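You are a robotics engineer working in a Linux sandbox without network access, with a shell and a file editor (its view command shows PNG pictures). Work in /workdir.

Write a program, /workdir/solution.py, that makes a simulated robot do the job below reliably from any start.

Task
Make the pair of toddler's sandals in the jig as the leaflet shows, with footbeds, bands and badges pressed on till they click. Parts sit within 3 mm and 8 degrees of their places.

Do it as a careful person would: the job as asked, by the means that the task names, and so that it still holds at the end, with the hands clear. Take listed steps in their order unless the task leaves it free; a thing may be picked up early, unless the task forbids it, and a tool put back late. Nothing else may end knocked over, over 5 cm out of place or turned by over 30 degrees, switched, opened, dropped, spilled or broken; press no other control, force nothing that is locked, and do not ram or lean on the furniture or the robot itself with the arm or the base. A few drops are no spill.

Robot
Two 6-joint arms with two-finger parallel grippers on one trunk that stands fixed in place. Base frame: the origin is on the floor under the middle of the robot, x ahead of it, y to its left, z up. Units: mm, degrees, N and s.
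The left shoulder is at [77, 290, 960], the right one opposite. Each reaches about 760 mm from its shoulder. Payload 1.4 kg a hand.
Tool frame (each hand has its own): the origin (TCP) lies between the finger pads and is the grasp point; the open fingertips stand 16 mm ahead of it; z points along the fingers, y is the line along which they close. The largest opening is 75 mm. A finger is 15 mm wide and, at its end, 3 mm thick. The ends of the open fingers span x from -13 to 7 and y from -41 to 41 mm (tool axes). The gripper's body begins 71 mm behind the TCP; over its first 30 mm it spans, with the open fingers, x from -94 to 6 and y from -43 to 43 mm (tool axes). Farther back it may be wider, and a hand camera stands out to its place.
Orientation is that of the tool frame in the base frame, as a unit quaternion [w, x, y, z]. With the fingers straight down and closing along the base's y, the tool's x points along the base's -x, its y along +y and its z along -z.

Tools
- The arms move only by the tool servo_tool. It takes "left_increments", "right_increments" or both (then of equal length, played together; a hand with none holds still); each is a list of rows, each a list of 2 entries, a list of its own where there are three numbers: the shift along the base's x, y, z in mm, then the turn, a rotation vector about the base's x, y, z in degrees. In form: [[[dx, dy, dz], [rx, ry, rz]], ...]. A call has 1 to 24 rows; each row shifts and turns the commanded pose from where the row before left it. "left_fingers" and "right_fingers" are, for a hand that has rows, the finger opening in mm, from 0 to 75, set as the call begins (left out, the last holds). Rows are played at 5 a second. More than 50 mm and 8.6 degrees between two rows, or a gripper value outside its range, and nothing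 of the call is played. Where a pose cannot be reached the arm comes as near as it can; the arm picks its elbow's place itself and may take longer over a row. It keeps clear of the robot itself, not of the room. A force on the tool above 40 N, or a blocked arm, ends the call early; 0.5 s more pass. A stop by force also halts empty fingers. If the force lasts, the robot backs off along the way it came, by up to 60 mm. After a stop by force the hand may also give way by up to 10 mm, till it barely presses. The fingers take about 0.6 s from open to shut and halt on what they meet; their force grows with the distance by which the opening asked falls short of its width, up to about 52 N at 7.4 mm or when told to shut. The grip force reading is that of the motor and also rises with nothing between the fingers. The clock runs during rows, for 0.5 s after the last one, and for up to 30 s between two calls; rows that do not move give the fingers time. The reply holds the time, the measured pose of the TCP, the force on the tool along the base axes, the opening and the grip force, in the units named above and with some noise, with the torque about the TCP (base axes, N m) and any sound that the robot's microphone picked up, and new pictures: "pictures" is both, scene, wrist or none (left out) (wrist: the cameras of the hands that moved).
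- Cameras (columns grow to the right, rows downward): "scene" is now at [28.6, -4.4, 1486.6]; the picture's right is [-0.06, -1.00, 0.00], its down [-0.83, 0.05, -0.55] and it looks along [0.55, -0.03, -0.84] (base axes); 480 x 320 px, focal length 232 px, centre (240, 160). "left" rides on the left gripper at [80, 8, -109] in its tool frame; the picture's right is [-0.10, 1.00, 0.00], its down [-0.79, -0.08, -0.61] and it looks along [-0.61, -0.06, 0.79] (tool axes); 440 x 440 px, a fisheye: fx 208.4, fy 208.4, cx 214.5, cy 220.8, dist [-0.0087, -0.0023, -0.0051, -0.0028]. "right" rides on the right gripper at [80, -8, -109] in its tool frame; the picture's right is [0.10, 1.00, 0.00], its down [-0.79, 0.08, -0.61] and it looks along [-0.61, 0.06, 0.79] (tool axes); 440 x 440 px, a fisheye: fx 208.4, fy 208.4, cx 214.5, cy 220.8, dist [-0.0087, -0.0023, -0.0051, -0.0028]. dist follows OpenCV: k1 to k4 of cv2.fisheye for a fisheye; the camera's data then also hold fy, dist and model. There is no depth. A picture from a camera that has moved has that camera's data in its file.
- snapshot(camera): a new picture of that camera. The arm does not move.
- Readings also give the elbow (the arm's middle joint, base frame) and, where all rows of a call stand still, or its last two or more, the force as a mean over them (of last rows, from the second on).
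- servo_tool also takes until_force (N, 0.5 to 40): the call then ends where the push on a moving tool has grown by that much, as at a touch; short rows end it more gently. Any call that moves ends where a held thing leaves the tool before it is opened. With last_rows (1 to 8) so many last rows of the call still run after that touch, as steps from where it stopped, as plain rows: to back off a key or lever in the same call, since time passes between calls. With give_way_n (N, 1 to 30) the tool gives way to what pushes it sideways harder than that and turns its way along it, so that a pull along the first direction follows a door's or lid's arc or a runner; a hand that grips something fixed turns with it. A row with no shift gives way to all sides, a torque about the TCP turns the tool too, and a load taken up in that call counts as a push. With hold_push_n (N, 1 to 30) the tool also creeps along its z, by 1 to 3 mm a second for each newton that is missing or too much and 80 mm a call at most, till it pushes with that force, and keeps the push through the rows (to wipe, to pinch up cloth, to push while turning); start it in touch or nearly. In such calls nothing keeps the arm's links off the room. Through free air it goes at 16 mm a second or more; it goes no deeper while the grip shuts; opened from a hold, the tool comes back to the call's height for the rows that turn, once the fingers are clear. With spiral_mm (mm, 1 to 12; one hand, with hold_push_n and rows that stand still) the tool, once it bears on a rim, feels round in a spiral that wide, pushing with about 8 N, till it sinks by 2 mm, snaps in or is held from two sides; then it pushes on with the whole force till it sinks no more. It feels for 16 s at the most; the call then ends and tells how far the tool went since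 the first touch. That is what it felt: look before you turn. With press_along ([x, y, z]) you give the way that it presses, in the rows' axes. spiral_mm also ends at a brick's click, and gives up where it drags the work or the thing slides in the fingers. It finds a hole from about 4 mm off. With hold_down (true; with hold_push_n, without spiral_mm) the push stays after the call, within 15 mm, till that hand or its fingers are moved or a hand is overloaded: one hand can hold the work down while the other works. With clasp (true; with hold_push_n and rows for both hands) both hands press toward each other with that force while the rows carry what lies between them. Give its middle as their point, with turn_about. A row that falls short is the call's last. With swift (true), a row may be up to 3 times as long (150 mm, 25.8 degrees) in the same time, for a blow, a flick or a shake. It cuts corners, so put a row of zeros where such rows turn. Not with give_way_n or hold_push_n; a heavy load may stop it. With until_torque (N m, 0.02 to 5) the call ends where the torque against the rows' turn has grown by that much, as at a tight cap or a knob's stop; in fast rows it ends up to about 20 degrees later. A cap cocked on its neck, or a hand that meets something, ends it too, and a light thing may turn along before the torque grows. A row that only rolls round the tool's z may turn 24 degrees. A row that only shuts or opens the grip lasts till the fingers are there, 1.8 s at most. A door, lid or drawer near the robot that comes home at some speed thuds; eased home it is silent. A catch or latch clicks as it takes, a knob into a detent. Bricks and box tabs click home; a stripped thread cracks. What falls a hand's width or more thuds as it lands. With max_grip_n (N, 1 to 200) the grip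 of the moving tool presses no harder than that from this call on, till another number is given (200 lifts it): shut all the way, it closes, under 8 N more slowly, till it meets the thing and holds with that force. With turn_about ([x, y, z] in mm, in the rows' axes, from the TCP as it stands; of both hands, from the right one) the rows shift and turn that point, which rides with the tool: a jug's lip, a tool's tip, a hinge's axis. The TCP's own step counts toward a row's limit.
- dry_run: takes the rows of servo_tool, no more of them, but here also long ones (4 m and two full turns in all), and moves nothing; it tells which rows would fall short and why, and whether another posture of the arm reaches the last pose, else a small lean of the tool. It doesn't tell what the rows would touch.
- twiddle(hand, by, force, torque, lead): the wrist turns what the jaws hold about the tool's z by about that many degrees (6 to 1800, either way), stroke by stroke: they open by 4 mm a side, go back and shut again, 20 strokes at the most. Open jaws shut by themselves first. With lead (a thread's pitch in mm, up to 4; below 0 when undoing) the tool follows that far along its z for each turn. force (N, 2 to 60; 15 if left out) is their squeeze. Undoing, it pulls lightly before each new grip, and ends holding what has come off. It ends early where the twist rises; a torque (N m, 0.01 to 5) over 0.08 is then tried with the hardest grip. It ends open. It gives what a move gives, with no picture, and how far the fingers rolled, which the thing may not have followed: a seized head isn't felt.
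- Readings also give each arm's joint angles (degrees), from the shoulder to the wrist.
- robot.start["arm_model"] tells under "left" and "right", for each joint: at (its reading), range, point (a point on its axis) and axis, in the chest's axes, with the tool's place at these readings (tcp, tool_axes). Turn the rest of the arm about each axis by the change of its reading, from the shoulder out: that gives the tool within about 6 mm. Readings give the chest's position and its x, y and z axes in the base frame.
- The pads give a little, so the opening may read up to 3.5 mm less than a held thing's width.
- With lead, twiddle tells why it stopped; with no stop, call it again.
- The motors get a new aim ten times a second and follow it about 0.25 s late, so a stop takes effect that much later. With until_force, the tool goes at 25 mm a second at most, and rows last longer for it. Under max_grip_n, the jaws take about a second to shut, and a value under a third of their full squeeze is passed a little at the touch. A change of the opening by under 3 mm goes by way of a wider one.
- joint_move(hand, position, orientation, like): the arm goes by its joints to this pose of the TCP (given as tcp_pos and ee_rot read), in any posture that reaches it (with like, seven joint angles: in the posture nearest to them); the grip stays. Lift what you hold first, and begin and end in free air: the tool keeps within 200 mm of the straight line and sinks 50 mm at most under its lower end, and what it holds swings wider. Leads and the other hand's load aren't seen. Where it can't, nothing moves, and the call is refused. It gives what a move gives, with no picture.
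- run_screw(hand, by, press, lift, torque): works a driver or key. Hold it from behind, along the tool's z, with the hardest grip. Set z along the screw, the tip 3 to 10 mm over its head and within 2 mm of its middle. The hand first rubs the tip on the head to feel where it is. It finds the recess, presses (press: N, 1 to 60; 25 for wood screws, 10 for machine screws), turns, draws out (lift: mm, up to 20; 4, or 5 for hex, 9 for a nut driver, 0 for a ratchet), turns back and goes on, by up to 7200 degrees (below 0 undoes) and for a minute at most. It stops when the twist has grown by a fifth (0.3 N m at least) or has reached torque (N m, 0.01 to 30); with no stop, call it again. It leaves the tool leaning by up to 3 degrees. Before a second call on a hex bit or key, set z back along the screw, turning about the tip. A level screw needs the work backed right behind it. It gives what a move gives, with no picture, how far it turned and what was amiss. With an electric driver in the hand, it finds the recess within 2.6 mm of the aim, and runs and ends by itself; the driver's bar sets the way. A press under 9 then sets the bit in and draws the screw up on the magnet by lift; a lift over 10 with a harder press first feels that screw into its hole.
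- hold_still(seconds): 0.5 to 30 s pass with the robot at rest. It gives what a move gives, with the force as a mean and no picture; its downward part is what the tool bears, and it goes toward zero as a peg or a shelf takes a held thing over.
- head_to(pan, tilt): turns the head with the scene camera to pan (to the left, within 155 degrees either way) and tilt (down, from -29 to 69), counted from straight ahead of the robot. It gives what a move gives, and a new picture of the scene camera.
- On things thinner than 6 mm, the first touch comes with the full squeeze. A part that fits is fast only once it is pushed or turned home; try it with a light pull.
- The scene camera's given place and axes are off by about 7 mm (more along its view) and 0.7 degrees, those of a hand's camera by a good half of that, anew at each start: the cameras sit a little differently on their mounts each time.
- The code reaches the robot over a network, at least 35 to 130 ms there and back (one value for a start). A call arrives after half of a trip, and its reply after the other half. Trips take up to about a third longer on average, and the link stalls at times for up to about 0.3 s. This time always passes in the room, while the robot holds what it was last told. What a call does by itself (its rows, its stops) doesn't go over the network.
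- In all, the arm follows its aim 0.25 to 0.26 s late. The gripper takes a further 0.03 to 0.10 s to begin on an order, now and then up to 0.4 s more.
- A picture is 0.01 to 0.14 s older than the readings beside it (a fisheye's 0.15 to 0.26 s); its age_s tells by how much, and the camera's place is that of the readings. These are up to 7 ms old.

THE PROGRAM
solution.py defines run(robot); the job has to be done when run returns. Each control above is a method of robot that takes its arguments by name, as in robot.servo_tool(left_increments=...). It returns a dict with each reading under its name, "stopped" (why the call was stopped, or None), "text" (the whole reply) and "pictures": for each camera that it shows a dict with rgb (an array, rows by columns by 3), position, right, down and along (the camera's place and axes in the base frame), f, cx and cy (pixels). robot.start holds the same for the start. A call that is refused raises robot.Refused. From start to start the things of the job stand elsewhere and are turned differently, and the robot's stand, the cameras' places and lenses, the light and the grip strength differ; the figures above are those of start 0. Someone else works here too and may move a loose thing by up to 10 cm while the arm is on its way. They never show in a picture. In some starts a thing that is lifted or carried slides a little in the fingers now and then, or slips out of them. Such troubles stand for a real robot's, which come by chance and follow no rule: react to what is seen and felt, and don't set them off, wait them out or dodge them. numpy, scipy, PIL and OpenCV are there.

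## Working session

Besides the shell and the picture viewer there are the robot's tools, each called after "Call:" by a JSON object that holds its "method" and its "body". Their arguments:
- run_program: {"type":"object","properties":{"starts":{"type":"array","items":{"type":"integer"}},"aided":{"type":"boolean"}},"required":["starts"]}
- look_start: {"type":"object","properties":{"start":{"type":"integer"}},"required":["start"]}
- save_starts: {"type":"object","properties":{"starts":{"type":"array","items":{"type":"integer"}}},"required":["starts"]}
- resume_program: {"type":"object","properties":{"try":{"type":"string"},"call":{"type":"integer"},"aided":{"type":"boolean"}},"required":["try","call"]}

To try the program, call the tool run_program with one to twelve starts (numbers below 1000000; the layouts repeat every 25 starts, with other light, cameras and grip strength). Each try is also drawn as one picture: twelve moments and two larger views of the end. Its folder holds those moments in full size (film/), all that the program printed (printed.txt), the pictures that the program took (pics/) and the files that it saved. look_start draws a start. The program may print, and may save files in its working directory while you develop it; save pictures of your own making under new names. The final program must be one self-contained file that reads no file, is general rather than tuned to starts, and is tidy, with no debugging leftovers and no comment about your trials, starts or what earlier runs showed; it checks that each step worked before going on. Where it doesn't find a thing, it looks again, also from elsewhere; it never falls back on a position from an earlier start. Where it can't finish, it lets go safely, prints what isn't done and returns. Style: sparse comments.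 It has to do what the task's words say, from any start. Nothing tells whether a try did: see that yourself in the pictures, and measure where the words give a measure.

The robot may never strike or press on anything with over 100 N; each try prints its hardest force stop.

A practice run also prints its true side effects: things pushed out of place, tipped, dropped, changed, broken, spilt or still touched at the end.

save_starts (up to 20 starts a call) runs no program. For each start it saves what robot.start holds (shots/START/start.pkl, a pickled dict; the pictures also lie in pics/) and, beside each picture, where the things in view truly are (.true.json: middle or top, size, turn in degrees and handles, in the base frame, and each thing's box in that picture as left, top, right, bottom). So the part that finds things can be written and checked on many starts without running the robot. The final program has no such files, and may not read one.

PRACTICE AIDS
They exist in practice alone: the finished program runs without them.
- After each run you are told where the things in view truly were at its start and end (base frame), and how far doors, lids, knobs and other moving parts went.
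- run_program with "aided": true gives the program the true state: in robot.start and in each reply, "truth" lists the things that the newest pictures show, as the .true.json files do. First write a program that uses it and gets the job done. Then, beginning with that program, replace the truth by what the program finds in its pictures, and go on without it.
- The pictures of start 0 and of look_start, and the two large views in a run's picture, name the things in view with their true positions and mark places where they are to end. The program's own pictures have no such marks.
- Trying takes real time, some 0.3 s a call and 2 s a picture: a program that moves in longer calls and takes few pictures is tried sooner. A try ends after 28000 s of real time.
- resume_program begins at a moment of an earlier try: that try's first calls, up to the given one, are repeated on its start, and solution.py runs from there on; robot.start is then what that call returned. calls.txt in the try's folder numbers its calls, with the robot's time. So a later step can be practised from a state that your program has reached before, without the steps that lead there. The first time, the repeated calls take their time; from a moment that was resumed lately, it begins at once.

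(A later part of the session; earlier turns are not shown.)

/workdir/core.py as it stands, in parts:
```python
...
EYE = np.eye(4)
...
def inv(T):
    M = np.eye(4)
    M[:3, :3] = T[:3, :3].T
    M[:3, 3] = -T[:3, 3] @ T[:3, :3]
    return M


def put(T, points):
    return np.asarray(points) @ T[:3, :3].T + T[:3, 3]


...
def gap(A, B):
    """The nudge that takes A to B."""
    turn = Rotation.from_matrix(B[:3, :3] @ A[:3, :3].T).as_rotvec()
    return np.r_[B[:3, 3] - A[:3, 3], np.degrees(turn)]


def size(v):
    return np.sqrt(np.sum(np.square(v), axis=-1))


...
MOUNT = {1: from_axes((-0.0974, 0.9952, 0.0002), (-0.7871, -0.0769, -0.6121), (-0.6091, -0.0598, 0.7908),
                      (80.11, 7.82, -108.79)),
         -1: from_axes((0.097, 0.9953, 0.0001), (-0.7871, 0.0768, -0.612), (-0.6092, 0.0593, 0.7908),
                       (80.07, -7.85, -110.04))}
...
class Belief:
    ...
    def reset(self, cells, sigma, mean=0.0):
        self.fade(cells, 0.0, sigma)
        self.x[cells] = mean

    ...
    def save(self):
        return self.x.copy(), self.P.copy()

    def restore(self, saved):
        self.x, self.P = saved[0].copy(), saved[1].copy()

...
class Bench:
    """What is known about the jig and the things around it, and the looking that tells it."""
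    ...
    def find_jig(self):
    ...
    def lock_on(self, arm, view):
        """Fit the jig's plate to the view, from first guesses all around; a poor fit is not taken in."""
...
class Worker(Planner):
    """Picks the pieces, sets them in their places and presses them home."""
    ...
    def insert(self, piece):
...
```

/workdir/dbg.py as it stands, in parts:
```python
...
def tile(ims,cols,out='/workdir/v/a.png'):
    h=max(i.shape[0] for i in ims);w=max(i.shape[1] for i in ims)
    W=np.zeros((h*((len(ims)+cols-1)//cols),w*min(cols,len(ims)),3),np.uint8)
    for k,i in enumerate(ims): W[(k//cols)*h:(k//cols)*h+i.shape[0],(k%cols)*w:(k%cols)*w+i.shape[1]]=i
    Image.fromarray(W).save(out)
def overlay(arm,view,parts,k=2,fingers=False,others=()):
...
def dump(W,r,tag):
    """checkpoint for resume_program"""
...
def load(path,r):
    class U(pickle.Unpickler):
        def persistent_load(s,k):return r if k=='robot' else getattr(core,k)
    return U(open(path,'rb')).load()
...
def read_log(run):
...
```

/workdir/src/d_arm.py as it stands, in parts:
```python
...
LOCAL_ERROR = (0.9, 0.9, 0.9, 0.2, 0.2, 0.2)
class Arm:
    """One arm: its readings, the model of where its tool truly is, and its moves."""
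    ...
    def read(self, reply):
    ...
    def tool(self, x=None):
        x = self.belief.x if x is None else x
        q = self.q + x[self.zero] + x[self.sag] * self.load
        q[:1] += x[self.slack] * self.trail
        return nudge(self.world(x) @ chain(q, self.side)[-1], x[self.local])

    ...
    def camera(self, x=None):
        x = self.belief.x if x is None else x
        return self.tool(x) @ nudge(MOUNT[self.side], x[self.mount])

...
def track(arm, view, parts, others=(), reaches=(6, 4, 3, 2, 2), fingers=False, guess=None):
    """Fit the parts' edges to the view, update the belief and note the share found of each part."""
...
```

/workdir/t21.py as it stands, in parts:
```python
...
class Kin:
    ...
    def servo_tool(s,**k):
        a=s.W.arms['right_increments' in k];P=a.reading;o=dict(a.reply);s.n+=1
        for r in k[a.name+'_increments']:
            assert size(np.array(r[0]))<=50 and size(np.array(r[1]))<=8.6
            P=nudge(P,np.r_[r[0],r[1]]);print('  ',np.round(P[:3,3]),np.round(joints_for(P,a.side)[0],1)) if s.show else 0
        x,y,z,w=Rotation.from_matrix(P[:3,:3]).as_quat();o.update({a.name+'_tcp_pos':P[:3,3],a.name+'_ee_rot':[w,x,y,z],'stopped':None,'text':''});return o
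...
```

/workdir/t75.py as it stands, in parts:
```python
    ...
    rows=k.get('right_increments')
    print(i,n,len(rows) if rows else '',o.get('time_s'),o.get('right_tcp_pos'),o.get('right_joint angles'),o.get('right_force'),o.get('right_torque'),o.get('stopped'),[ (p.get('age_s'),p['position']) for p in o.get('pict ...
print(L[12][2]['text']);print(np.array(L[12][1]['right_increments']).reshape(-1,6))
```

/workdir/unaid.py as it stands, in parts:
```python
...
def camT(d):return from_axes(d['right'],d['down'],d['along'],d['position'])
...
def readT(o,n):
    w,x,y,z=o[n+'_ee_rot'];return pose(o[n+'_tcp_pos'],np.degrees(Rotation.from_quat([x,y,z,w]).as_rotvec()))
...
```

View /workdir/v/a.png

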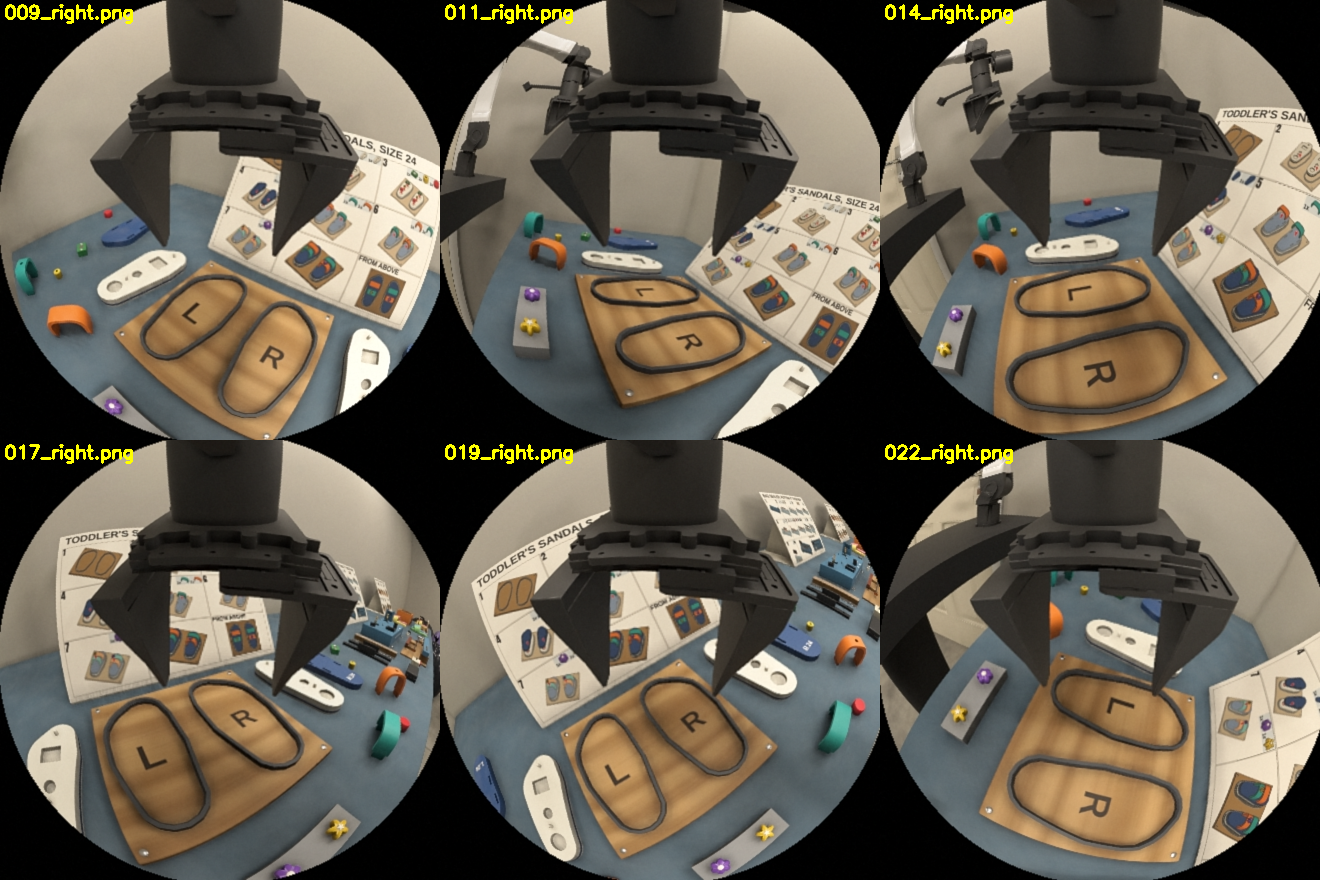

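```bash
cd /workdir; export OMP_NUM_THREADS=1; cat > t76.py <<'E'
from unaid import *
D=[]
for d in sorted(glob.glob('runs/03[0-9]_start*')+glob.glob('runs/042_start*')):
    if not os.path.exists(d+'/log.pk'):continue
    try:L,b=read_log(d[5:])
    except Exception as e:continue
    if b:continue
    s=L[0][2];nom={n:inv(readT(s,n))@camT(s['pictures'][n]) for n in('left','right')};last={n:readT(s,n) for n in nom};rows=0
    for i,(n,k,o) in enumerate(L[1:],1):
        if n=='snapshot':
            c=k['camera']
            if c=='scene':continue
            g=gap(last[c]@nom[c],camT(o['pictures'][c]));D.append((d[5:],i,size(g[:3]),size(g[3:]),rows))
        elif 'left_tcp_pos' in o:
            last={n:readT(o,n) for n in nom};rows=len(k.get('left_increments') or k.get('right_increments') or [])
pickle.dump(D,open('still.pk','wb'))
a=np.array([d[2] for d in D]);r=np.array([d[3] for d in D]);print(len(a));print(np.percentile(a,(50,75,90,95,99,99.9,100)),np.percentile(r,(50,75,90,95,99,99.9,100)))
for t in(.3,.4,.5,.7,1,2):print(t,(a>t).mean())
for d in sorted(D,key=lambda d:-d[2])[:25]:print(d)
E
time python3 t76.py | cut -c1-200
```

```text
5632
[0.87 1.35 1.98 2.41 3.21 3.68 3.94] [0.12 0.16 0.19 0.21 0.26 0.35 0.51]
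0.3 0.9375
0.4 0.8721590909090909
0.5 0.7917258522727273
0.7 0.6251775568181818
1 0.41850142045454547
2 0.09712357954545454
('039_start322', 175, np.float64(3.944940816407343), np.float64(0.06558044359191648), 16)
('039_start322', 179, np.float64(3.91229187178092), np.float64(0.134988298201262), 18)
('036_start288', 580, np.float64(3.8440557378736746), np.float64(0.2257105347633477), 13)
('030_start247', 190, np.float64(3.776202214791698), np.float64(0.15481078425380407), 18)
('036_start276', 11, np.float64(3.70647257300164), np.float64(0.18369970720761036), 10)
('039_start310', 597, np.float64(3.6945145084947053), np.float64(0.30547973244932664), 19)
('036_start288', 593, np.float64(3.675717704448491), np.float64(0.2614557849176226), 4)
('036_start288', 592, np.float64(3.6636714303351288), np.float64(0.2575271571707793), 4)
('036_start276', 15, np.float64(3.646318712642393), np.float64(0.1935837786301745), 12)
('037_start26', 13, np.float64(3.644872361915132), np.float64(0.16951111698969248), 15)
('030_start247', 94, np.float64(3.6098992892514974), np.float64(0.06179531255690721), 3)
('038_start26', 17, np.float64(3.603962964845623), np.float64(0.0886684292230943), 12)
('039_start284', 81, np.float64(3.5950822773072155), np.float64(0.24814430554130001), 19)
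('036_start292', 17, np.float64(3.5882076685896624), np.float64(0.15481000170204007), 22)
('036_start292', 11, np.float64(3.5633342494653903), np.float64(0.26333400904637017), 16)
('036_start292', 93, np.float64(3.5563184089824564), np.float64(0.12085529347055445), 20)
('036_start288', 582, np.float64(3.553983680758283), np.float64(0.16721316780031054), 3)
('036_start288', 574, np.float64(3.550458902512114), np.float64(0.1947992288962294), 13)
('030_start247', 346, np.float64(3.5211449104212975), np.float64(0.037986292213594536), 24)
('036_start276', 19, np.float64(3.516998680641717), np.float64(0.11488477564947518), 15)
('036_start284', 11, np.float64(3.5020828109704416), np.float64(0.13857973938557056), 12)
('030_start247', 261, np.float64(3.493164516767828), np.float64(0.14066005056922176), 16)
('039_start310', 510, np.float64(3.4862071720715875), np.float64(0.21444240439700873), 9)
('036_start271', 80, np.float64(3.483447322791786), np.float64(0.2501286396919483), 21)
('037_start26', 17, np.float64(3.468007581424038), np.float64(0.12457710026725415), 12)
real	0m10.228s
user	0m4.234s
sys	0m2.519s
```

```bash
cd /workdir; export OMP_NUM_THREADS=1; cat > t77.py <<'E'
from unaid import *
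L,b=read_log(sys.argv[1])
s=L[0][2];nom={n:MOUNT[1 if n=='left' else -1] for n in('left','right')};last={n:readT(s,n) for n in nom};rows=0;mv=0
for c in nom:print('start',c,gap(last[c]@nom[c],camT(s['pictures'][c])))
for i,(n,k,o) in enumerate(L[1:int(sys.argv[2])],1):
    if n=='snapshot':
        c=k['camera']
        if c=='scene':continue
        g=gap(last[c]@nom[c],camT(o['pictures'][c]));t=gap(nom[c],inv(last[c])@camT(o['pictures'][c]));print(i,c,'base',g,'tool',t,rows,mv)
    elif 'left_tcp_pos' in o:
        new={n:readT(o,n) for n in nom};c='left' if 'left_increments' in k else 'right';mv=gap(last[c],new[c])[:3].round();last=new;rows=len(k.get('left_increments') or k.get('right_increments') or [])
print(L[7][2].keys(),L[7][2]['text'],L[7][2]['pictures'].keys(),{k:v for k,v in list(L[7][2]['pictures'].values())[0].items() if k!='rgb'})
print(repr(L[6][2]['right_ee_rot']),repr(L[6][2]['right_tcp_pos']))
E
python3 t77.py 036_288 130 | cut -c1-200
```

```text
start left [ 0.11  1.36 -0.13 -0.05 -0.06 -0.15]
start right [-1.86  1.25 -0.07 -0.04 -0.09 -0.11]
7 right base [-1.63  0.99  0.12 -0.05 -0.09 -0.05] tool [ 0.84  1.68 -0.36  0.1  -0.06  0.02] 22 [ 246.  452. -108.]
9 right base [-1.79  1.3   0.23  0.01 -0.11 -0.09] tool [-0.48  2.15 -0.3   0.13 -0.05  0.  ] 9 [-68. -62. -41.]
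11 right base [-1.55  1.09  0.28 -0.08  0.    0.  ] tool [-1.36  1.34 -0.13 -0.02  0.08 -0.  ] 11 [72. 89.  8.]
13 right base [-1.83  0.88  0.21 -0.06 -0.05  0.03] tool [ 1.96 -0.47 -0.36  0.01 -0.07 -0.03] 20 [  9. -18.  -5.]
15 right base [-1.44  0.6   0.23 -0.1  -0.07 -0.05] tool [ 0.89 -0.48 -1.21  0.06 -0.12  0.01] 14 [-90.  72.  -3.]
17 right base [-1.99  1.18 -0.11 -0.13 -0.18 -0.01] tool [ 2.27 -0.44 -0.1  -0.02 -0.22 -0.  ] 14 [ 90. -73.   3.]
20 left base [-0.22  1.23 -0.24 -0.09 -0.05 -0.05] tool [ 0.95  0.83 -0.2   0.06 -0.1   0.03] 19 [ 186. -378. -112.]
22 left base [-0.1   0.88 -0.02  0.06 -0.04 -0.05] tool [ 0.15  0.86  0.15 -0.03 -0.06  0.06] 11 [-46. -56. -28.]
24 left base [ 0.25  1.48 -0.43 -0.11 -0.06 -0.08] tool [ 1.35  0.01 -0.77  0.   -0.11  0.11] 20 [ 73. 130. -14.]
26 left base [ 0.02  1.23 -0.33 -0.12 -0.11 -0.11] tool [ 0.28  1.25 -0.02  0.15 -0.12  0.03] 17 [-94. -65. -10.]
28 left base [ 0.14  1.39 -0.38 -0.02 -0.12 -0.09] tool [-0.02  1.44  0.11  0.04 -0.11  0.11] 10 [ 91. -17.  15.]
30 left base [ 0.18  1.24 -0.05  0.03 -0.08 -0.04] tool [ 1.1   0.59 -0.11 -0.08 -0.    0.06] 12 [-19. -19.  -6.]
32 left base [-0.11  1.09 -0.14 -0.03 -0.09 -0.08] tool [-0.02  1.09  0.12  0.05 -0.09  0.08] 18 [-117.  356.   49.]
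34 left base [-0.04  1.58  0.17 -0.12 -0.06 -0.11] tool [-0.16  1.58 -0.17  0.16 -0.04  0.06] 7 [192.   3. -11.]
36 left base [-0.17  1.36 -0.   -0.08 -0.1  -0.07] tool [ 0.51  1.26 -0.23  0.07 -0.11  0.05] 12 [   4. -182.   -6.]
38 left base [-0.04  1.14  0.08  0.03 -0.08 -0.03] tool [ 0.64  0.93 -0.14 -0.07 -0.06  0.03] 11 [-190.  -43.   18.]
41 right base [-2.    1.   -0.13 -0.09 -0.07 -0.02] tool [ 1.5   1.66 -0.09  0.12 -0.03  0.  ] 20 [131. 340. -98.]
43 right base [-1.84  0.64  0.05  0.01 -0.05 -0.02] tool [ 1.62  0.91 -0.58  0.   -0.05  0.02] 11 [216. -41.  -1.]
45 right base [-1.75  0.85  0.17 -0.03 -0.08 -0.02] tool [ 1.74  0.41 -0.77  0.02 -0.09  0.02] 12 [   0. -210.   -1.]
47 right base [-1.94  0.57 -0.16 -0.06 -0.12  0.  ] tool [ 2.   -0.26 -0.19  0.   -0.14 -0.01] 10 [-215.   -0.   -2.]
50 left base [-0.19  1.43  0.33 -0.05  0.01 -0.1 ] tool [ 0.14  1.41 -0.44  0.09  0.01  0.07] 19 [ 338. -223. -225.]
53 left base [-0.1   0.97 -0.18 -0.02 -0.04 -0.03] tool [ 0.23  0.95  0.11  0.02 -0.04  0.03] 6 [-56.  15. -20.]
56 left base [ 0.04  1.19  0.09 -0.06 -0.04 -0.03] tool [ 0.3   1.15 -0.14  0.05 -0.06  0.03] 5 [-46.  10.  81.]
58 left base [-0.02  1.01 -0.01 -0.05 -0.13 -0.1 ] tool [ 0.89  0.46 -0.11 -0.08 -0.1   0.11] 9 [  2. -23. -74.]
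60 left base [ 0.09  1.27 -0.2  -0.01 -0.09 -0.04] tool [-0.64  1.09  0.27  0.05 -0.08  0.03] 15 [ 16.  28. -10.]
62 left base [ 0.17  1.74 -0.23 -0.04 -0.13 -0.08] tool [ 0.34  1.72  0.18  0.   -0.14  0.08] 9 [ -4. -10.  18.]
64 left base [ 0.29  1.43 -0.21 -0.09  0.03 -0.17] tool [ 0.75  1.26  0.09  0.1  -0.03  0.17] 7 [  7. -17. -10.]
66 left base [ 0.07  1.35 -0.33 -0.13 -0.08 -0.09] tool [ 0.11  1.36  0.29  0.13 -0.09  0.07] 9 [  4.  14. -31.]
68 left base [ 0.38  1.18  0.07  0.03  0.   -0.08] tool [-0.28  1.21 -0.06 -0.02  0.01  0.08] 3 [ -2.   3. -17.]
73 left base [-0.21  1.06 -0.11 -0.04 -0.09 -0.11] tool [-0.97  0.36  0.33  0.11  0.01  0.1 ] 13 [-81.  61.   6.]
80 left base [ 0.16  1.32 -0.19 -0.05 -0.08 -0.05] tool [ 0.14  1.32  0.16  0.03 -0.08  0.05] 16 [ -3. -17. 113.]
82 left base [ 0.05  1.33 -0.06 -0.1  -0.12 -0.02] tool [ 1.11  0.74 -0.1  -0.05 -0.14  0.04] 9 [ 10. -24. -70.]
84 left base [-0.16  1.28 -0.21  0.   -0.12 -0.13] tool [-0.51  1.17  0.27  0.07 -0.11  0.13] 14 [ 5. 19. 11.]
86 left base [ 0.08  1.13  0.21  0.02 -0.06 -0.06] tool [ 0.16  1.12 -0.24 -0.03 -0.05  0.06] 9 [ 14.  -2. -24.]
88 left base [ 0.05  1.13 -0.11  0.04 -0.09 -0.06] tool [ 0.22  1.11  0.06 -0.06 -0.08  0.06] 4 [-3. -2.  8.]
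90 left base [ 0.19  1.75 -0.27 -0.15 -0.05 -0.03] tool [ 1.74 -0.05 -0.38 -0.05 -0.13  0.07] 15 [-22.  34. -29.]
92 left base [ 0.19  1.53 -0.14 -0.03 -0.   -0.02] tool [ 1.48 -0.02 -0.45  0.   -0.03  0.02] 3 [  0.   1. -20.]
97 left base [ 0.02  0.85 -0.02 -0.02 -0.03  0.02] tool [-0.02  0.85  0.04  0.01 -0.03 -0.02] 18 [  30. -202.   18.]
99 left base [ 0.06  1.06 -0.05  0.01 -0.05  0.02] tool [-0.05  1.05  0.09 -0.01 -0.05 -0.02] 3 [ -1.  -2. -15.]
105 left base [-0.21  1.19 -0.26 -0.09 -0.08 -0.13] tool [ 0.26  1.19  0.23  0.12 -0.09  0.1 ] 13 [ 0.  0. -0.]
108 left base [ 0.13  1.6   0.03 -0.06 -0.12 -0.15] tool [-0.16  1.59  0.05  0.1  -0.12  0.13] 4 [ 0.  0. 24.]
111 right base [-1.63  1.13  0.25 -0.05 -0.05 -0.04] tool [ 1.46  1.23 -0.58  0.06 -0.05  0.02] 22 [ 322.  308. -218.]
113 right base [-2.01  1.07  0.11 -0.16 -0.11 -0.02] tool [ 1.86  1.2  -0.54  0.16 -0.1  -0.02] 3 [ -0.   2. -18.]
123 right base [-1.87  0.71 -0.27  0.05 -0.1  -0.05] tool [ 1.53  1.3  -0.18  0.01 -0.11  0.05] 7 [  2. -10. 131.]
125 right base [-1.79  0.81  0.19 -0.03 -0.01  0.01] tool [ 1.9  -0.22 -0.5   0.02 -0.02 -0.02] 11 [  69.  -64. -102.]
127 right base [-1.63  0.98 -0.27 -0.03 -0.04 -0.1 ] tool [0.08 1.9  0.23 0.06 0.   0.09] 14 [-19.  36.  12.]
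129 right base [-1.48  0.86  0.41 -0.17 -0.11 -0.01] tool [ 0.62  1.23 -1.1   0.14 -0.06 -0.13] 10 [  5. -16. -27.]
dict_keys(['stopped', 'text', 'taken', 'truth', 'pictures']) taken dict_keys(['right']) {'position': array([ 385.5, -120.5,  998.7]), 'right': array([-0.58,  0.81, -0.02]), 'down': array([0.47, 0.36, 
[0.132, -0.26, 0.956, 0.038] [475.2, -60.2, 914.5]
```

```bash
cd /workdir; export OMP_NUM_THREADS=1; cat > t76.py <<'E'
from unaid import *
D=[]
for d in sorted(glob.glob('runs/03[0-9]_start*')+glob.glob('runs/042_start*')+glob.glob('runs/04[3-9]_start*')):
    if not os.path.exists(d+'/log.pk'):continue
    try:L,b=read_log(d[5:])
    except Exception as e:continue
    if b:continue
    s=L[0][2];nom={n:MOUNT[1 if n=='left' else -1] for n in('left','right')};last={n:readT(s,n) for n in nom};rows=0
    G={n:[] for n in nom};first={c:gap(last[c]@nom[c],camT(s['pictures'][c])) for c in nom}
    for i,(n,k,o) in enumerate(L[1:],1):
        if n=='snapshot':
            c=k['camera']
            if c=='scene':continue
            g=gap(last[c]@nom[c],camT(o['pictures'][c]));G[c].append((i,g,rows,o['pictures'][c]['age_s'],stop))
        elif 'left_tcp_pos' in o:
            last={n:readT(o,n) for n in nom};rows=len(k.get('left_increments') or k.get('right_increments') or []);stop=bool(o['stopped'])
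    for c in G:
        if not G[c]:continue
        m=np.median([g[1] for g in G[c]],axis=0)
        for i,g,rows,age,stop in G[c]:D.append((d[5:],i,round(size((g-m)[:3]),2),round(size((g-m)[3:]),2),rows,age,stop,round(size((g-first[c])[:3]),2)))
a=np.array([d[2] for d in D]);r=np.array([d[3] for d in D]);f=np.array([d[7] for d in D]);print(len(a));print(np.percentile(a,(50,75,90,95,99,99.9,100)),np.percentile(r,(50,75,90,95,99,99.9,100)),np.percentile(f,(50,75,90,95,99,99.9,100)))
for t in(.3,.4,.5,.7,1,2):print(t,(a>t).mean(),(f>t).mean())
for d in sorted(D,key=lambda d:-d[2])[:25]:print(*d)
E
time python3 t76.py | cut -c1-200; python3 t77.py 042_348 20
```

```text
5632
[0.3  0.41 0.52 0.59 0.78 1.16 2.62] [0.07 0.1  0.11 0.13 0.15 0.25 0.38] [0.44 0.59 0.73 0.84 1.06 1.47 2.87]
0.3 0.4872159090909091 0.7743252840909091
0.4 0.25550426136363635 0.5829190340909091
0.5 0.11044034090909091 0.37890625
0.7 0.018288352272727272 0.12056107954545454
1 0.002130681818181818 0.015625
2 0.0003551136363636364 0.0005326704545454545
036_start279 584 2.62 0.38 5 0.209 False 2.87
036_start279 585 2.62 0.38 5 0.214 False 2.87
039_start299 549 1.49 0.23 23 0.237 False 2.08
036_start251 127 1.23 0.12 4 0.163 False 1.22
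036_start277 124 1.19 0.13 8 0.179 False 1.06
036_start326 137 1.17 0.1 4 0.209 False 1.56
039_start305 344 1.16 0.07 20 0.18 False 1.02
038_start1 67 1.15 0.32 9 0.158 False 0.91
036_start292 377 1.14 0.23 20 0.246 False 1.17
036_start271 141 1.03 0.3 5 0.179 False 1.13
039_start305 77 1.02 0.08 15 0.176 False 1.45
030_start234 43 1.01 0.17 12 0.218 False 0.94
030_start227 305 0.99 0.16 14 0.228 False 1.0
038_start26 69 0.99 0.22 5 0.214 False 0.87
036_start279 1401 0.98 0.21 5 0.222 False 1.22
039_start315 639 0.96 0.09 16 0.224 False 1.29
036_start326 23 0.95 0.14 16 0.209 False 0.88
036_start251 165 0.93 0.16 11 0.191 False 1.03
038_start1 29 0.93 0.05 24 0.169 False 0.74
036_start277 538 0.92 0.18 20 0.176 False 1.09
036_start279 739 0.92 0.17 12 0.212 False 1.13
036_start279 740 0.92 0.17 12 0.213 False 1.13
036_start288 729 0.91 0.1 8 0.254 False 0.81
030_start233 452 0.9 0.13 5 0.2 False 1.04
036_start292 200 0.9 0.13 19 0.202 False 0.81
start left [ 0.61 -1.    0.39  0.03 -0.01  0.04]
start right [ 1.28  0.59 -0.4  -0.03  0.01 -0.01]
7 right base [ 1.85  0.62 -0.26  0.04 -0.06 -0.02] tool [-1.77 -0.41  0.76  0.   -0.08  0.02] 22 [ 228.  451. -105.]
9 right base [1.92 0.76 0.01 0.01 0.03 0.  ] tool [-1.25 -1.21  1.11 -0.03  0.    0.02] 12 [-53. -80. -53.]
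11 right base [ 1.52  0.78 -0.16 -0.    0.01  0.  ] tool [-1.24 -1.15  0.27 -0.01  0.    0.  ] 11 [87. 43. -6.]
13 right base [ 1.88 -0.15  0.33  0.05  0.05 -0.02] tool [-1.62  1.    0.11 -0.01  0.08  0.01] 18 [-43.  45.   4.]
15 right base [ 1.58  0.23 -0.21  0.   -0.05  0.01] tool [-1.06  1.18  0.3  -0.04 -0.03 -0.02] 10 [ 16. -32.  41.]
17 right base [ 1.53  0.52 -0.2   0.04  0.02 -0.04] tool [-0.26 -1.58  0.31 -0.01 -0.04  0.04] 20 [ -7.  26. -41.]
dict_keys(['stopped', 'text', 'taken', 'truth', 'pictures']) taken dict_keys(['right']) {'position': array([ 372.9, -123.1, 1001.8]), 'right': array([-0.59,  0.81, -0.02]), 'down': array([0.47, 0.37, 0.8 ]), 'along': array([ 0.66,  0.46, -0.6 ]), 'f': 208.4, 'cx': 214.5, 'cy': 220.8, 'fy': 208.4, 'dist': array([-0.01, -0.  , -0.01, -0.  ]), 'model': 'fisheye', 'age_s': 0.208}
[0.131, -0.261, 0.956, 0.037] [458.9, -62.5, 917.7]
real	0m4.464s
user	0m3.695s
sys	0m0.703s
```

```bash
cd /workdir; export OMP_NUM_THREADS=1; cat > t78.py <<'E'
from unaid import *
core.say=lambda *a:0
L,b=read_log('042_348')
class F(Fake):
    Refused=RuntimeError
    def snapshot(s,camera):return s.next
r=F(L[0][2]);W=Worker(r);r.next=[o for n,k,o in L if n=='snapshot' and k['camera']=='scene'][0];W.find_jig()
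a=W.arms[1];S=[]
for i,(n,k,o) in enumerate(L[1:18],1):
    if n=='snapshot':
        if k['camera']=='right':r.next=o;S.append((i,copy.copy(a),a.snapshot()))
    elif 'right_tcp_pos' in o:a.read(o)
ims=[]
for k,(i,c,v) in enumerate([s for s in S if s[0]!=11]+[s for s in S if s[0]==11]):
    W.belief.reset(a.local,LOCAL_ERROR);v.T=c.camera();sv=W.belief.save()
    if k==0:track(c,v,[],reaches=(12,10,8,6,4,3,2,2),fingers=True);sv=W.belief.save()
    if i==11:ims.append(overlay(c,v,W.fixed,2,True))
    ok=W.lock_on(c,v);x=W.belief.x;d=x-sv[0];m=np.diag(sv[1])>1e-9
    chi=d[m]@np.linalg.solve(sv[1][np.ix_(m,m)],d[m])
    print(i,c.q,ok,[p.share and round(p.share,2) for p in W.fixed],'chi',round(chi,1),'stand',x[a.stand].round(1),'zero',x[a.zero].round(1),x[a.local])
    if i==11:ims.append(overlay(c,v,W.fixed,2,True))
tile(ims,2)
E
python3 t78.py | cut -c1-250
```

```text
7 [30.72 39.97 64.1  60.29 89.91  0.19] True [np.float64(0.98), None, None] chi 8.3 stand [-13.1   1.2 -13.6   0.5  -1.6  -0.5] zero [ 0.8 -2.2 -2.1 -3.3  0.6  0.4] [-0.05  0.   -0.05  0.01 -0.04 -0.01]
9 [ 19.18   9.43 127.46   8.83  69.53 -33.62] True [np.float64(0.92), None, np.float64(1.0)] chi 8.3 stand [-26.3  -6.3   0.9   0.5  -0.8  -0.5] zero [ 1.  -0.7 -1.3 -6.8  1.   0.6] [-0.17 -0.45  0.24  0.05 -0.01 -0.12]
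13 [ 35.6   53.73  52.42  76.7  113.28  73.35] True [np.float64(0.86), np.float64(0.99), np.float64(1.0)] chi 3.6 stand [-28.8  -4.9   3.    0.6  -0.5  -0.7] zero [ 0.9 -0.1 -1.5 -6.9  1.1  0.1] [-0.25  0.27 -0.25 -0.1   0.09  0.01]
15 [22.46 45.44 58.51 72.13 88.78 62.78] True [np.float64(1.0), None, None] chi 1.1 stand [-29.8  -5.4   1.5   0.5  -0.3  -0.6] zero [ 0.9 -0.3 -1.4 -7.   1.2  0.2] [ 0.14 -0.11 -0.01 -0.09 -0.09  0.07]
17 [ 35.79  47.57  63.73  64.34  89.51 -63.52] True [np.float64(0.97), None, np.float64(1.0)] chi 0.9 stand [-29.5  -5.2   1.    0.5  -0.2  -0.7] zero [ 0.9 -0.4 -1.4 -7.   1.2  0.1] [ 0.43 -0.18  0.01  0.01  0.08  0.02]
11 [ 19.17  60.26  42.24  76.8   62.76 -47.33] False [np.float64(0.16), None, np.float64(1.0)] chi 0.0 stand [-29.5  -5.2   1.    0.5  -0.2  -0.7] zero [ 0.9 -0.4 -1.4 -7.   1.2  0.1] [0. 0. 0. 0. 0. 0.]
```

View /workdir/v/a.png

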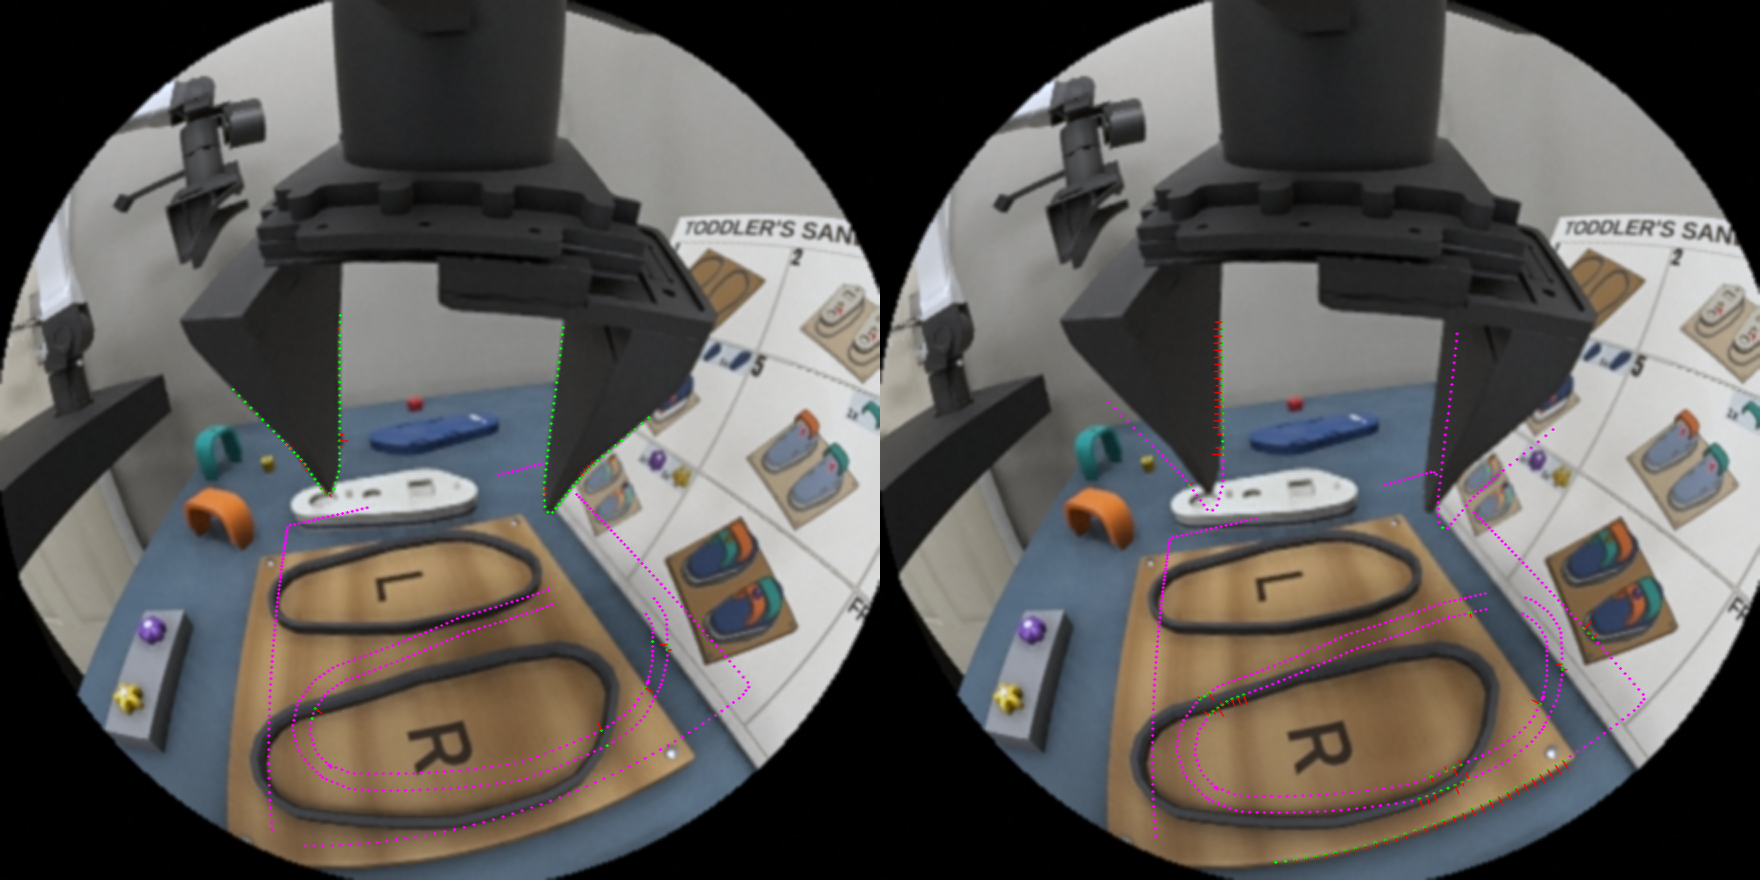

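```bash
cd /workdir; head -16 runs/042_start348/calls.txt; cp solution.py sol_keep.py; cat > solution.py <<'E'
import pickle
def run(robot):
    L=[robot.start]
    for k in range(3):L.append(robot.snapshot(camera='right'))
    L.append(robot.hold_still(seconds=2));L.append(robot.snapshot(camera='right'))
    for d in (1,-1):
        L.append(robot.servo_tool(right_increments=[[[0,0,10*d],[0,0,0]]]*2+[[[0,0,0],[0,0,0]]]*2));L.append(robot.snapshot(camera='right'))
    pickle.dump(L,open('still.pkl','wb'))
E
```

```text
1 3.2 s servo_tool
2 7.5 s servo_tool
3 7.6 s snapshot
4 9.5 s servo_tool
5 12.6 s servo_tool
6 17.8 s servo_tool
7 17.9 s snapshot
8 22.7 s servo_tool
9 22.8 s snapshot
10 26.5 s servo_tool
11 26.6 s snapshot
12 31.6 s servo_tool
13 31.8 s snapshot
14 35.1 s servo_tool
15 35.2 s snapshot
16 40.7 s servo_tool
```

Call:
{"method": "resume_program", "body": {"try": "042_start348", "call": 10}}

```text
start 348: the program ran to its end; ended at 33 s after 9 calls; force stops 0; side effects: none; picture: runs/043_start348/film.png
truly, at the start (base frame, mm): left sandal sole middle [490.0, 135.0, 752.0], turned -95.0 degrees; heel cushion middle [565.0, 418.0, 748.0], turned -164.0 degrees; squeaker middle [358.0, 262.0, 748.0], turned 48.0 degrees; light module middle [436.0, 302.0, 748.0], turned 69.0 degrees; right sandal sole middle [506.0, -249.0, 752.0], turned -85.0 degrees; heel cushion middle [308.0, -319.0, 748.0], turned -45.0 degrees; squeaker middle [478.0, -433.0, 748.0], turned 151.0 degrees; light module middle [552.0, -476.0, 748.0], turned 124.0 degrees; left sandal footbed middle [573.0, 289.0, 747.0], turned 98.0 degrees; orange low sandal band middle [333.0, 121.0, 763.0], turned -30.0 degrees; teal high sandal band middle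 [291.0, 283.0, 769.0], turned 66.0 degrees; yellow star badge middle [315.0, -81.0, 759.0], turned -90.0 degrees; right sandal footbed middle [510.0, -363.0, 747.0], turned -88.0 degrees; teal low sandal band middle [333.0, -246.0, 763.0], turned -74.0 degrees; orange high sandal band middle [369.0, -405.0, 769.0], turned -138.0 degrees; purple flower badge middle [315.0, -20.0, 759.0], turned -90.0 degrees
truly, at the end (base frame, mm): left sandal sole middle [490.0, 135.0, 752.0], turned -95.0 degrees; heel cushion middle [565.0, 418.0, 748.0], turned -164.0 degrees; squeaker middle [358.0, 262.0, 748.0], turned 48.0 degrees; light module middle [436.0, 302.0, 748.0], turned 69.0 degrees; right sandal sole middle [506.0, -249.0, 752.0], turned -85.0 degrees; heel cushion middle [308.0, -319.0, 748.0], turned -45.0 degrees; squeaker middle [478.0, -433.0, 748.0], turned 151.0 degrees; light module middle [552.0, -476.0, 748.0], turned 124.0 degrees; left sandal footbed middle [573.0, 289.0, 747.0], turned 98.0 degrees; orange low sandal band middle [333.0, 121.0, 763.0], turned -30.0 degrees; teal high sandal band middle [291.0, 283.0, 769.0], turned 66.0 degrees; yellow star badge middle [315.0, -81.0, 759.0], turned -90.0 degrees; right sandal footbed middle [510.0, -363.0, 747.0], turned -88.0 degrees; teal low sandal band middle [333.0, -246.0, 763.0], turned -74.0 degrees; orange high sandal band middle [369.0, -405.0, 769.0], turned -138.0 degrees; purple flower badge middle [315.0, -20.0, 759.0], turned -90.0 degrees
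```

```bash
cd /workdir; cp sol_final_040.py solution.py; export OMP_NUM_THREADS=1; cat > t79.py <<'E'
exec(open('t78.py').read().split('ims=[]')[0])
for k,(i,c,v) in enumerate([s for s in S if s[0]!=11]):
    W.belief.reset(a.local,LOCAL_ERROR);v.T=c.camera()
    if k==0:track(c,v,[],reaches=(12,10,8,6,4,3,2,2),fingers=True)
    W.lock_on(c,v)
ims=[];W.belief.reset(a.local,LOCAL_ERROR)
for o in pickle.load(open('runs/043_start348/still.pkl','rb')):
    if 'right_tcp_pos' in o:a.read(o);print(o['time_s'],o['right_joint angles'],o['right_force'])
    else:r.next=o;v=a.snapshot();ims.append(overlay(a,v,W.fixed,1,True));print(o['pictures']['right']['position'])
tile(ims,3)
E
python3 t79.py
```

```text
26.5 [19.2, 60.2, 0.0, 42.3, 76.8, 62.7, -47.3] [4.6, 2.1, -0.2]
[ 482.6 -216.6  927.2]
[ 482.7 -216.6  927.3]
[ 482.7 -216.6  927.2]
29.5 [19.2, 60.2, 0.0, 42.6, 76.7, 62.7, -47.3] [4.0, 0.9, 0.8]
[ 482.  -216.7  926.1]
31.1 [19.1, 61.4, 0.0, 35.7, 82.3, 62.7, -47.4] [4.9, 2.4, 0.6]
[ 482.8 -216.9  945.7]
32.7 [19.0, 60.9, 0.0, 40.6, 77.6, 62.7, -47.5] [-6.5, -0.5, -1.4]
[ 485.3 -217.   929.1]
```

View /workdir/v/a.png

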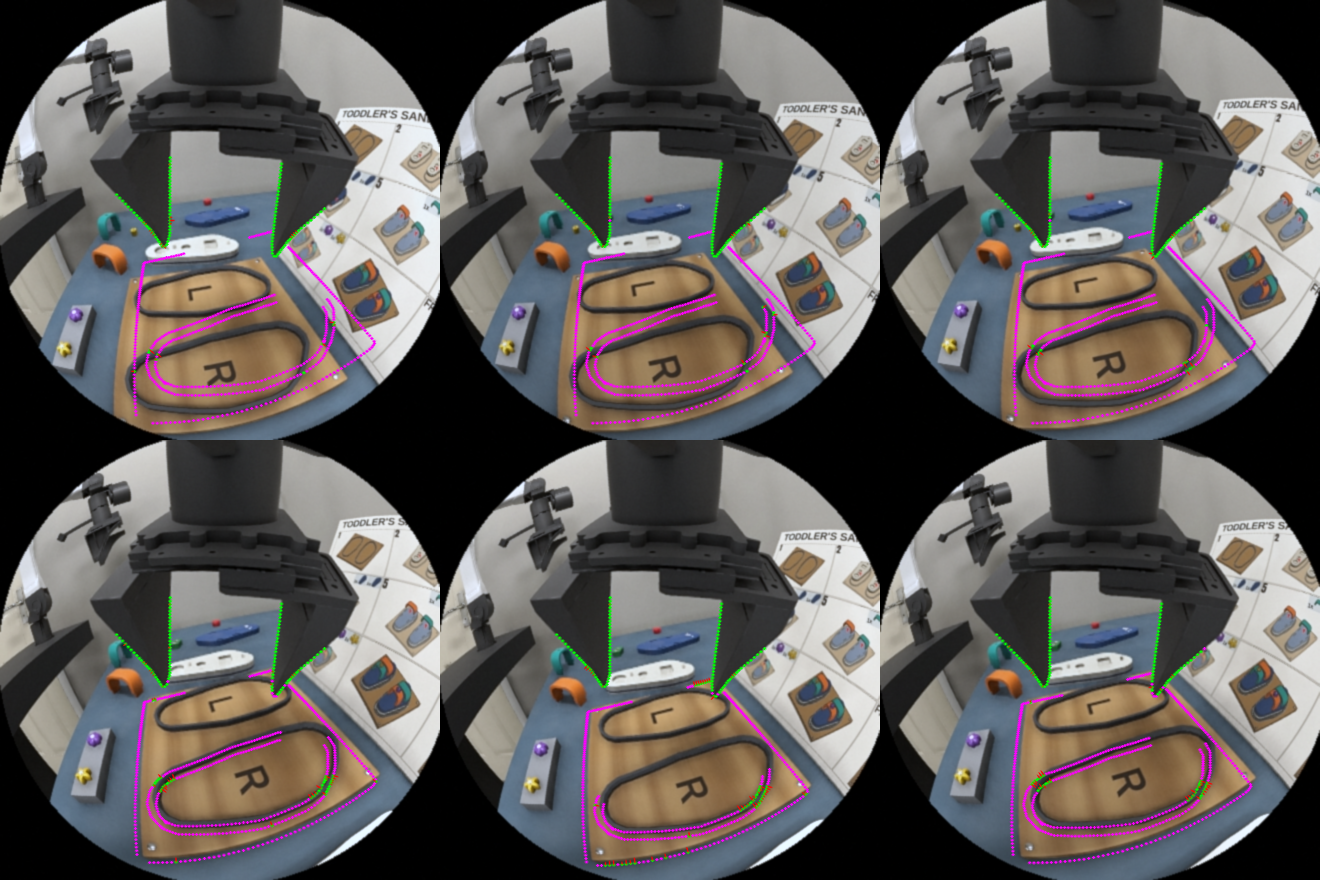

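```bash
cd /workdir; export OMP_NUM_THREADS=1; cat > t80.py <<'E'
exec(open('t78.py').read().split('ims=[]')[0])
for k,(i,c,v) in enumerate([s for s in S if s[0]!=11]):
    W.belief.reset(a.local,LOCAL_ERROR);v.T=c.camera()
    if k==0:track(c,v,[],reaches=(12,10,8,6,4,3,2,2),fingers=True)
    W.lock_on(c,v)
W.belief.reset(a.local,LOCAL_ERROR);W.belief.P*=0
for o in pickle.load(open('runs/043_start348/still.pkl','rb')):
    if 'right_tcp_pos' in o:a.read(o);continue
    r.next=o;v=a.snapshot();W.belief.reset(a.local,(20,20,20,5,5,5));T0=a.tool()
    ok=W.lock_on(a,v);track(a,v,W.fixed,reaches=(3,2,2));print(ok,W.fixed[0].share,W.belief.x[a.local],gap(EYE,inv(T0)@a.tool()),'wrist',put(a.tool(),(-44,0,-166.3))-put(T0,(-44,0,-166.3)))
    W.belief.reset(a.local,[0]*6)
E
python3 t80.py; cat sol_first.py; cat exp.py
```

```text
True 0.9140551719126545 [19.14  6.13 22.25  1.64 -4.62  0.08] [-21.58 -11.85 -17.12   3.19  -2.98  -2.24] wrist [ 5.8   1.38 21.96]
True 0.9229418316262299 [15.75  4.8  17.76  1.29 -3.69  0.05] [-17.32  -9.92 -13.71   2.55  -2.36  -1.78] wrist [ 5.1   1.07 17.63]
True 0.9271270735751183 [12.21  3.61 14.13  0.99 -3.05  0.05] [-13.49  -7.67 -11.     2.14  -1.88  -1.48] wrist [ 3.41  0.74 14.14]
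True 0.7150536248365216 [-5.82 -3.35 -2.75 -0.32  0.31  0.16] [ 6.07  3.84  0.98 -0.21  0.42  0.  ] wrist [-4.81 -2.37 -2.63]
True 0.9103731064532854 [-6.54 -3.21 -2.92 -0.36 -0.02  0.13] [ 6.3   4.53  1.2   0.09  0.35 -0.12] wrist [-6.51 -2.12 -2.65]
True 0.6635024999455724 [-7.24 -3.93 -3.19 -0.28  0.42  0.01] [ 7.24  4.95  1.05 -0.25  0.39  0.19] wrist [-6.01 -3.13 -3.12]
import sys; sys.path.insert(0,'/workdir')
from exp import *
@harness
def run(W,r):
    core.ATTEMPTS=2
    try:
        for p in W.pieces[:2]:
            if not p.done:dump(W,r,p.name);W.fit(p)
    except Trouble as e:print('GAVE UP',e)
    dump(W,r,'end')
import sys; sys.path.insert(0,'/workdir')
from dbg import *
import traceback,contextlib,rec,re
def refresh(W):
    W.__dict__.setdefault('failures',[])
    for p in W.fixed:p.share=None
    W.fixed[1].shape,W.fixed[2].shape=rim_shape(1),rim_shape(-1)
    for a in W.arms:a.__dict__.setdefault('popped',False)
    for T in (PLATE,):W.fixed[0].shape=T
    for p,q in zip(W.pieces,parts_list(Belief(),W.fixed[0])):
        for k,v in vars(q).items():
            if k in('shape','seat','entry','grasps','pads','hooks','clicks') or not hasattr(p,k):setattr(p,k,v)
def harness(body):
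  def run(robot):
    r=Logged(robot)
    with open('out.txt','w',buffering=1) as f,contextlib.redirect_stdout(f):
      try:
        print('began',time.strftime('%H:%M:%S'),os.getcwd())
        rec.install(core,'cases.pk',lambda:r.n+r.base)
        if robot.start.get('time_s',1)>0:
            start=re.search(r'start(\d+)',os.getcwd())[1]
            path,*at_=[l for l in open('/workdir/resume.txt') if f'start{start}/' in l][0].split();r.base=int(path[-8:-4]);W=load('/workdir/'+path,r);r.base=int(at_[0]) if at_ else r.base;print('== checkpoint',r.base);refresh(W);at_ and [a.read(r.start) for a in W.arms]
            if len(at_)>1:
                p=next(p for p in W.pieces if not p.done);p.lose();p.last_seen=np.array(at_[1:],float)
                W.busy=max(W.arms,key=lambda a:size(a.tool()[:3,3]-a.rest[:3,3]))
        else:
            W=Worker(r);W.prepare()
        body(W,r)
      except Exception:traceback.print_exc(file=f)
      finally:r.save();print('ended',time.strftime('%H:%M:%S'),'cpu',time.process_time())
  return run
```

```bash
cd /workdir; cat > sol_lag.py <<'E'
import sys; sys.path.insert(0,'/workdir')
import exp
from exp import *
lock=Bench.lock_on;snap=Arm.snapshot;early={}
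def snapshot(a):
    early['v']=snap(a);early['a']=copy.copy(a);early['dq']=a.q-early.get(a.name,a.q);early[a.name]=a.q
    a.read(a.robot.hold_still(seconds=2.5));return snap(a)
def lock_on(W,a,v):
    sv0=W.belief.save();ok=lock(W,a,v);sv=W.belief.save();out=[]
    d=sv[0]-sv0[0];m=np.diag(sv0[1])>1e-9;chi=d[m]@np.linalg.solve(sv0[1][np.ix_(m,m)],d[m])
    for c,view in ((early['a'],early['v']),(a,v)):
        W.belief.P*=0;W.belief.reset(a.local,(20,20,20,5,5,5),sv[0][a.local]);track(c,view,W.fixed,reaches=(24,18,12,8,6,4,3,2,2));out.append((c.tool(),W.fixed[0].share));W.belief.restore(sv)
    print('LAG',a.name,'dq',early['dq'].round(),'q',a.q.round(),'early-late',gap(out[1][0],out[0][0]),'read',size(gap(early['a'].reading,a.reading)[:3]).round(1),round(out[0][1],2),round(out[1][1],2),'chi',round(chi,1))
    return ok
Arm.snapshot=snapshot;Bench.lock_on=lock_on;Bench.survey=lambda s:None
@harness
def run(W,r):
    x=W.belief.x
    for a in W.arms:print('stand',x[a.stand],'zero',x[a.zero],'sag',x[a.sag],'mount',x[a.mount])
E
cp sol_lag.py solution.py
```

```text
(no output)
```

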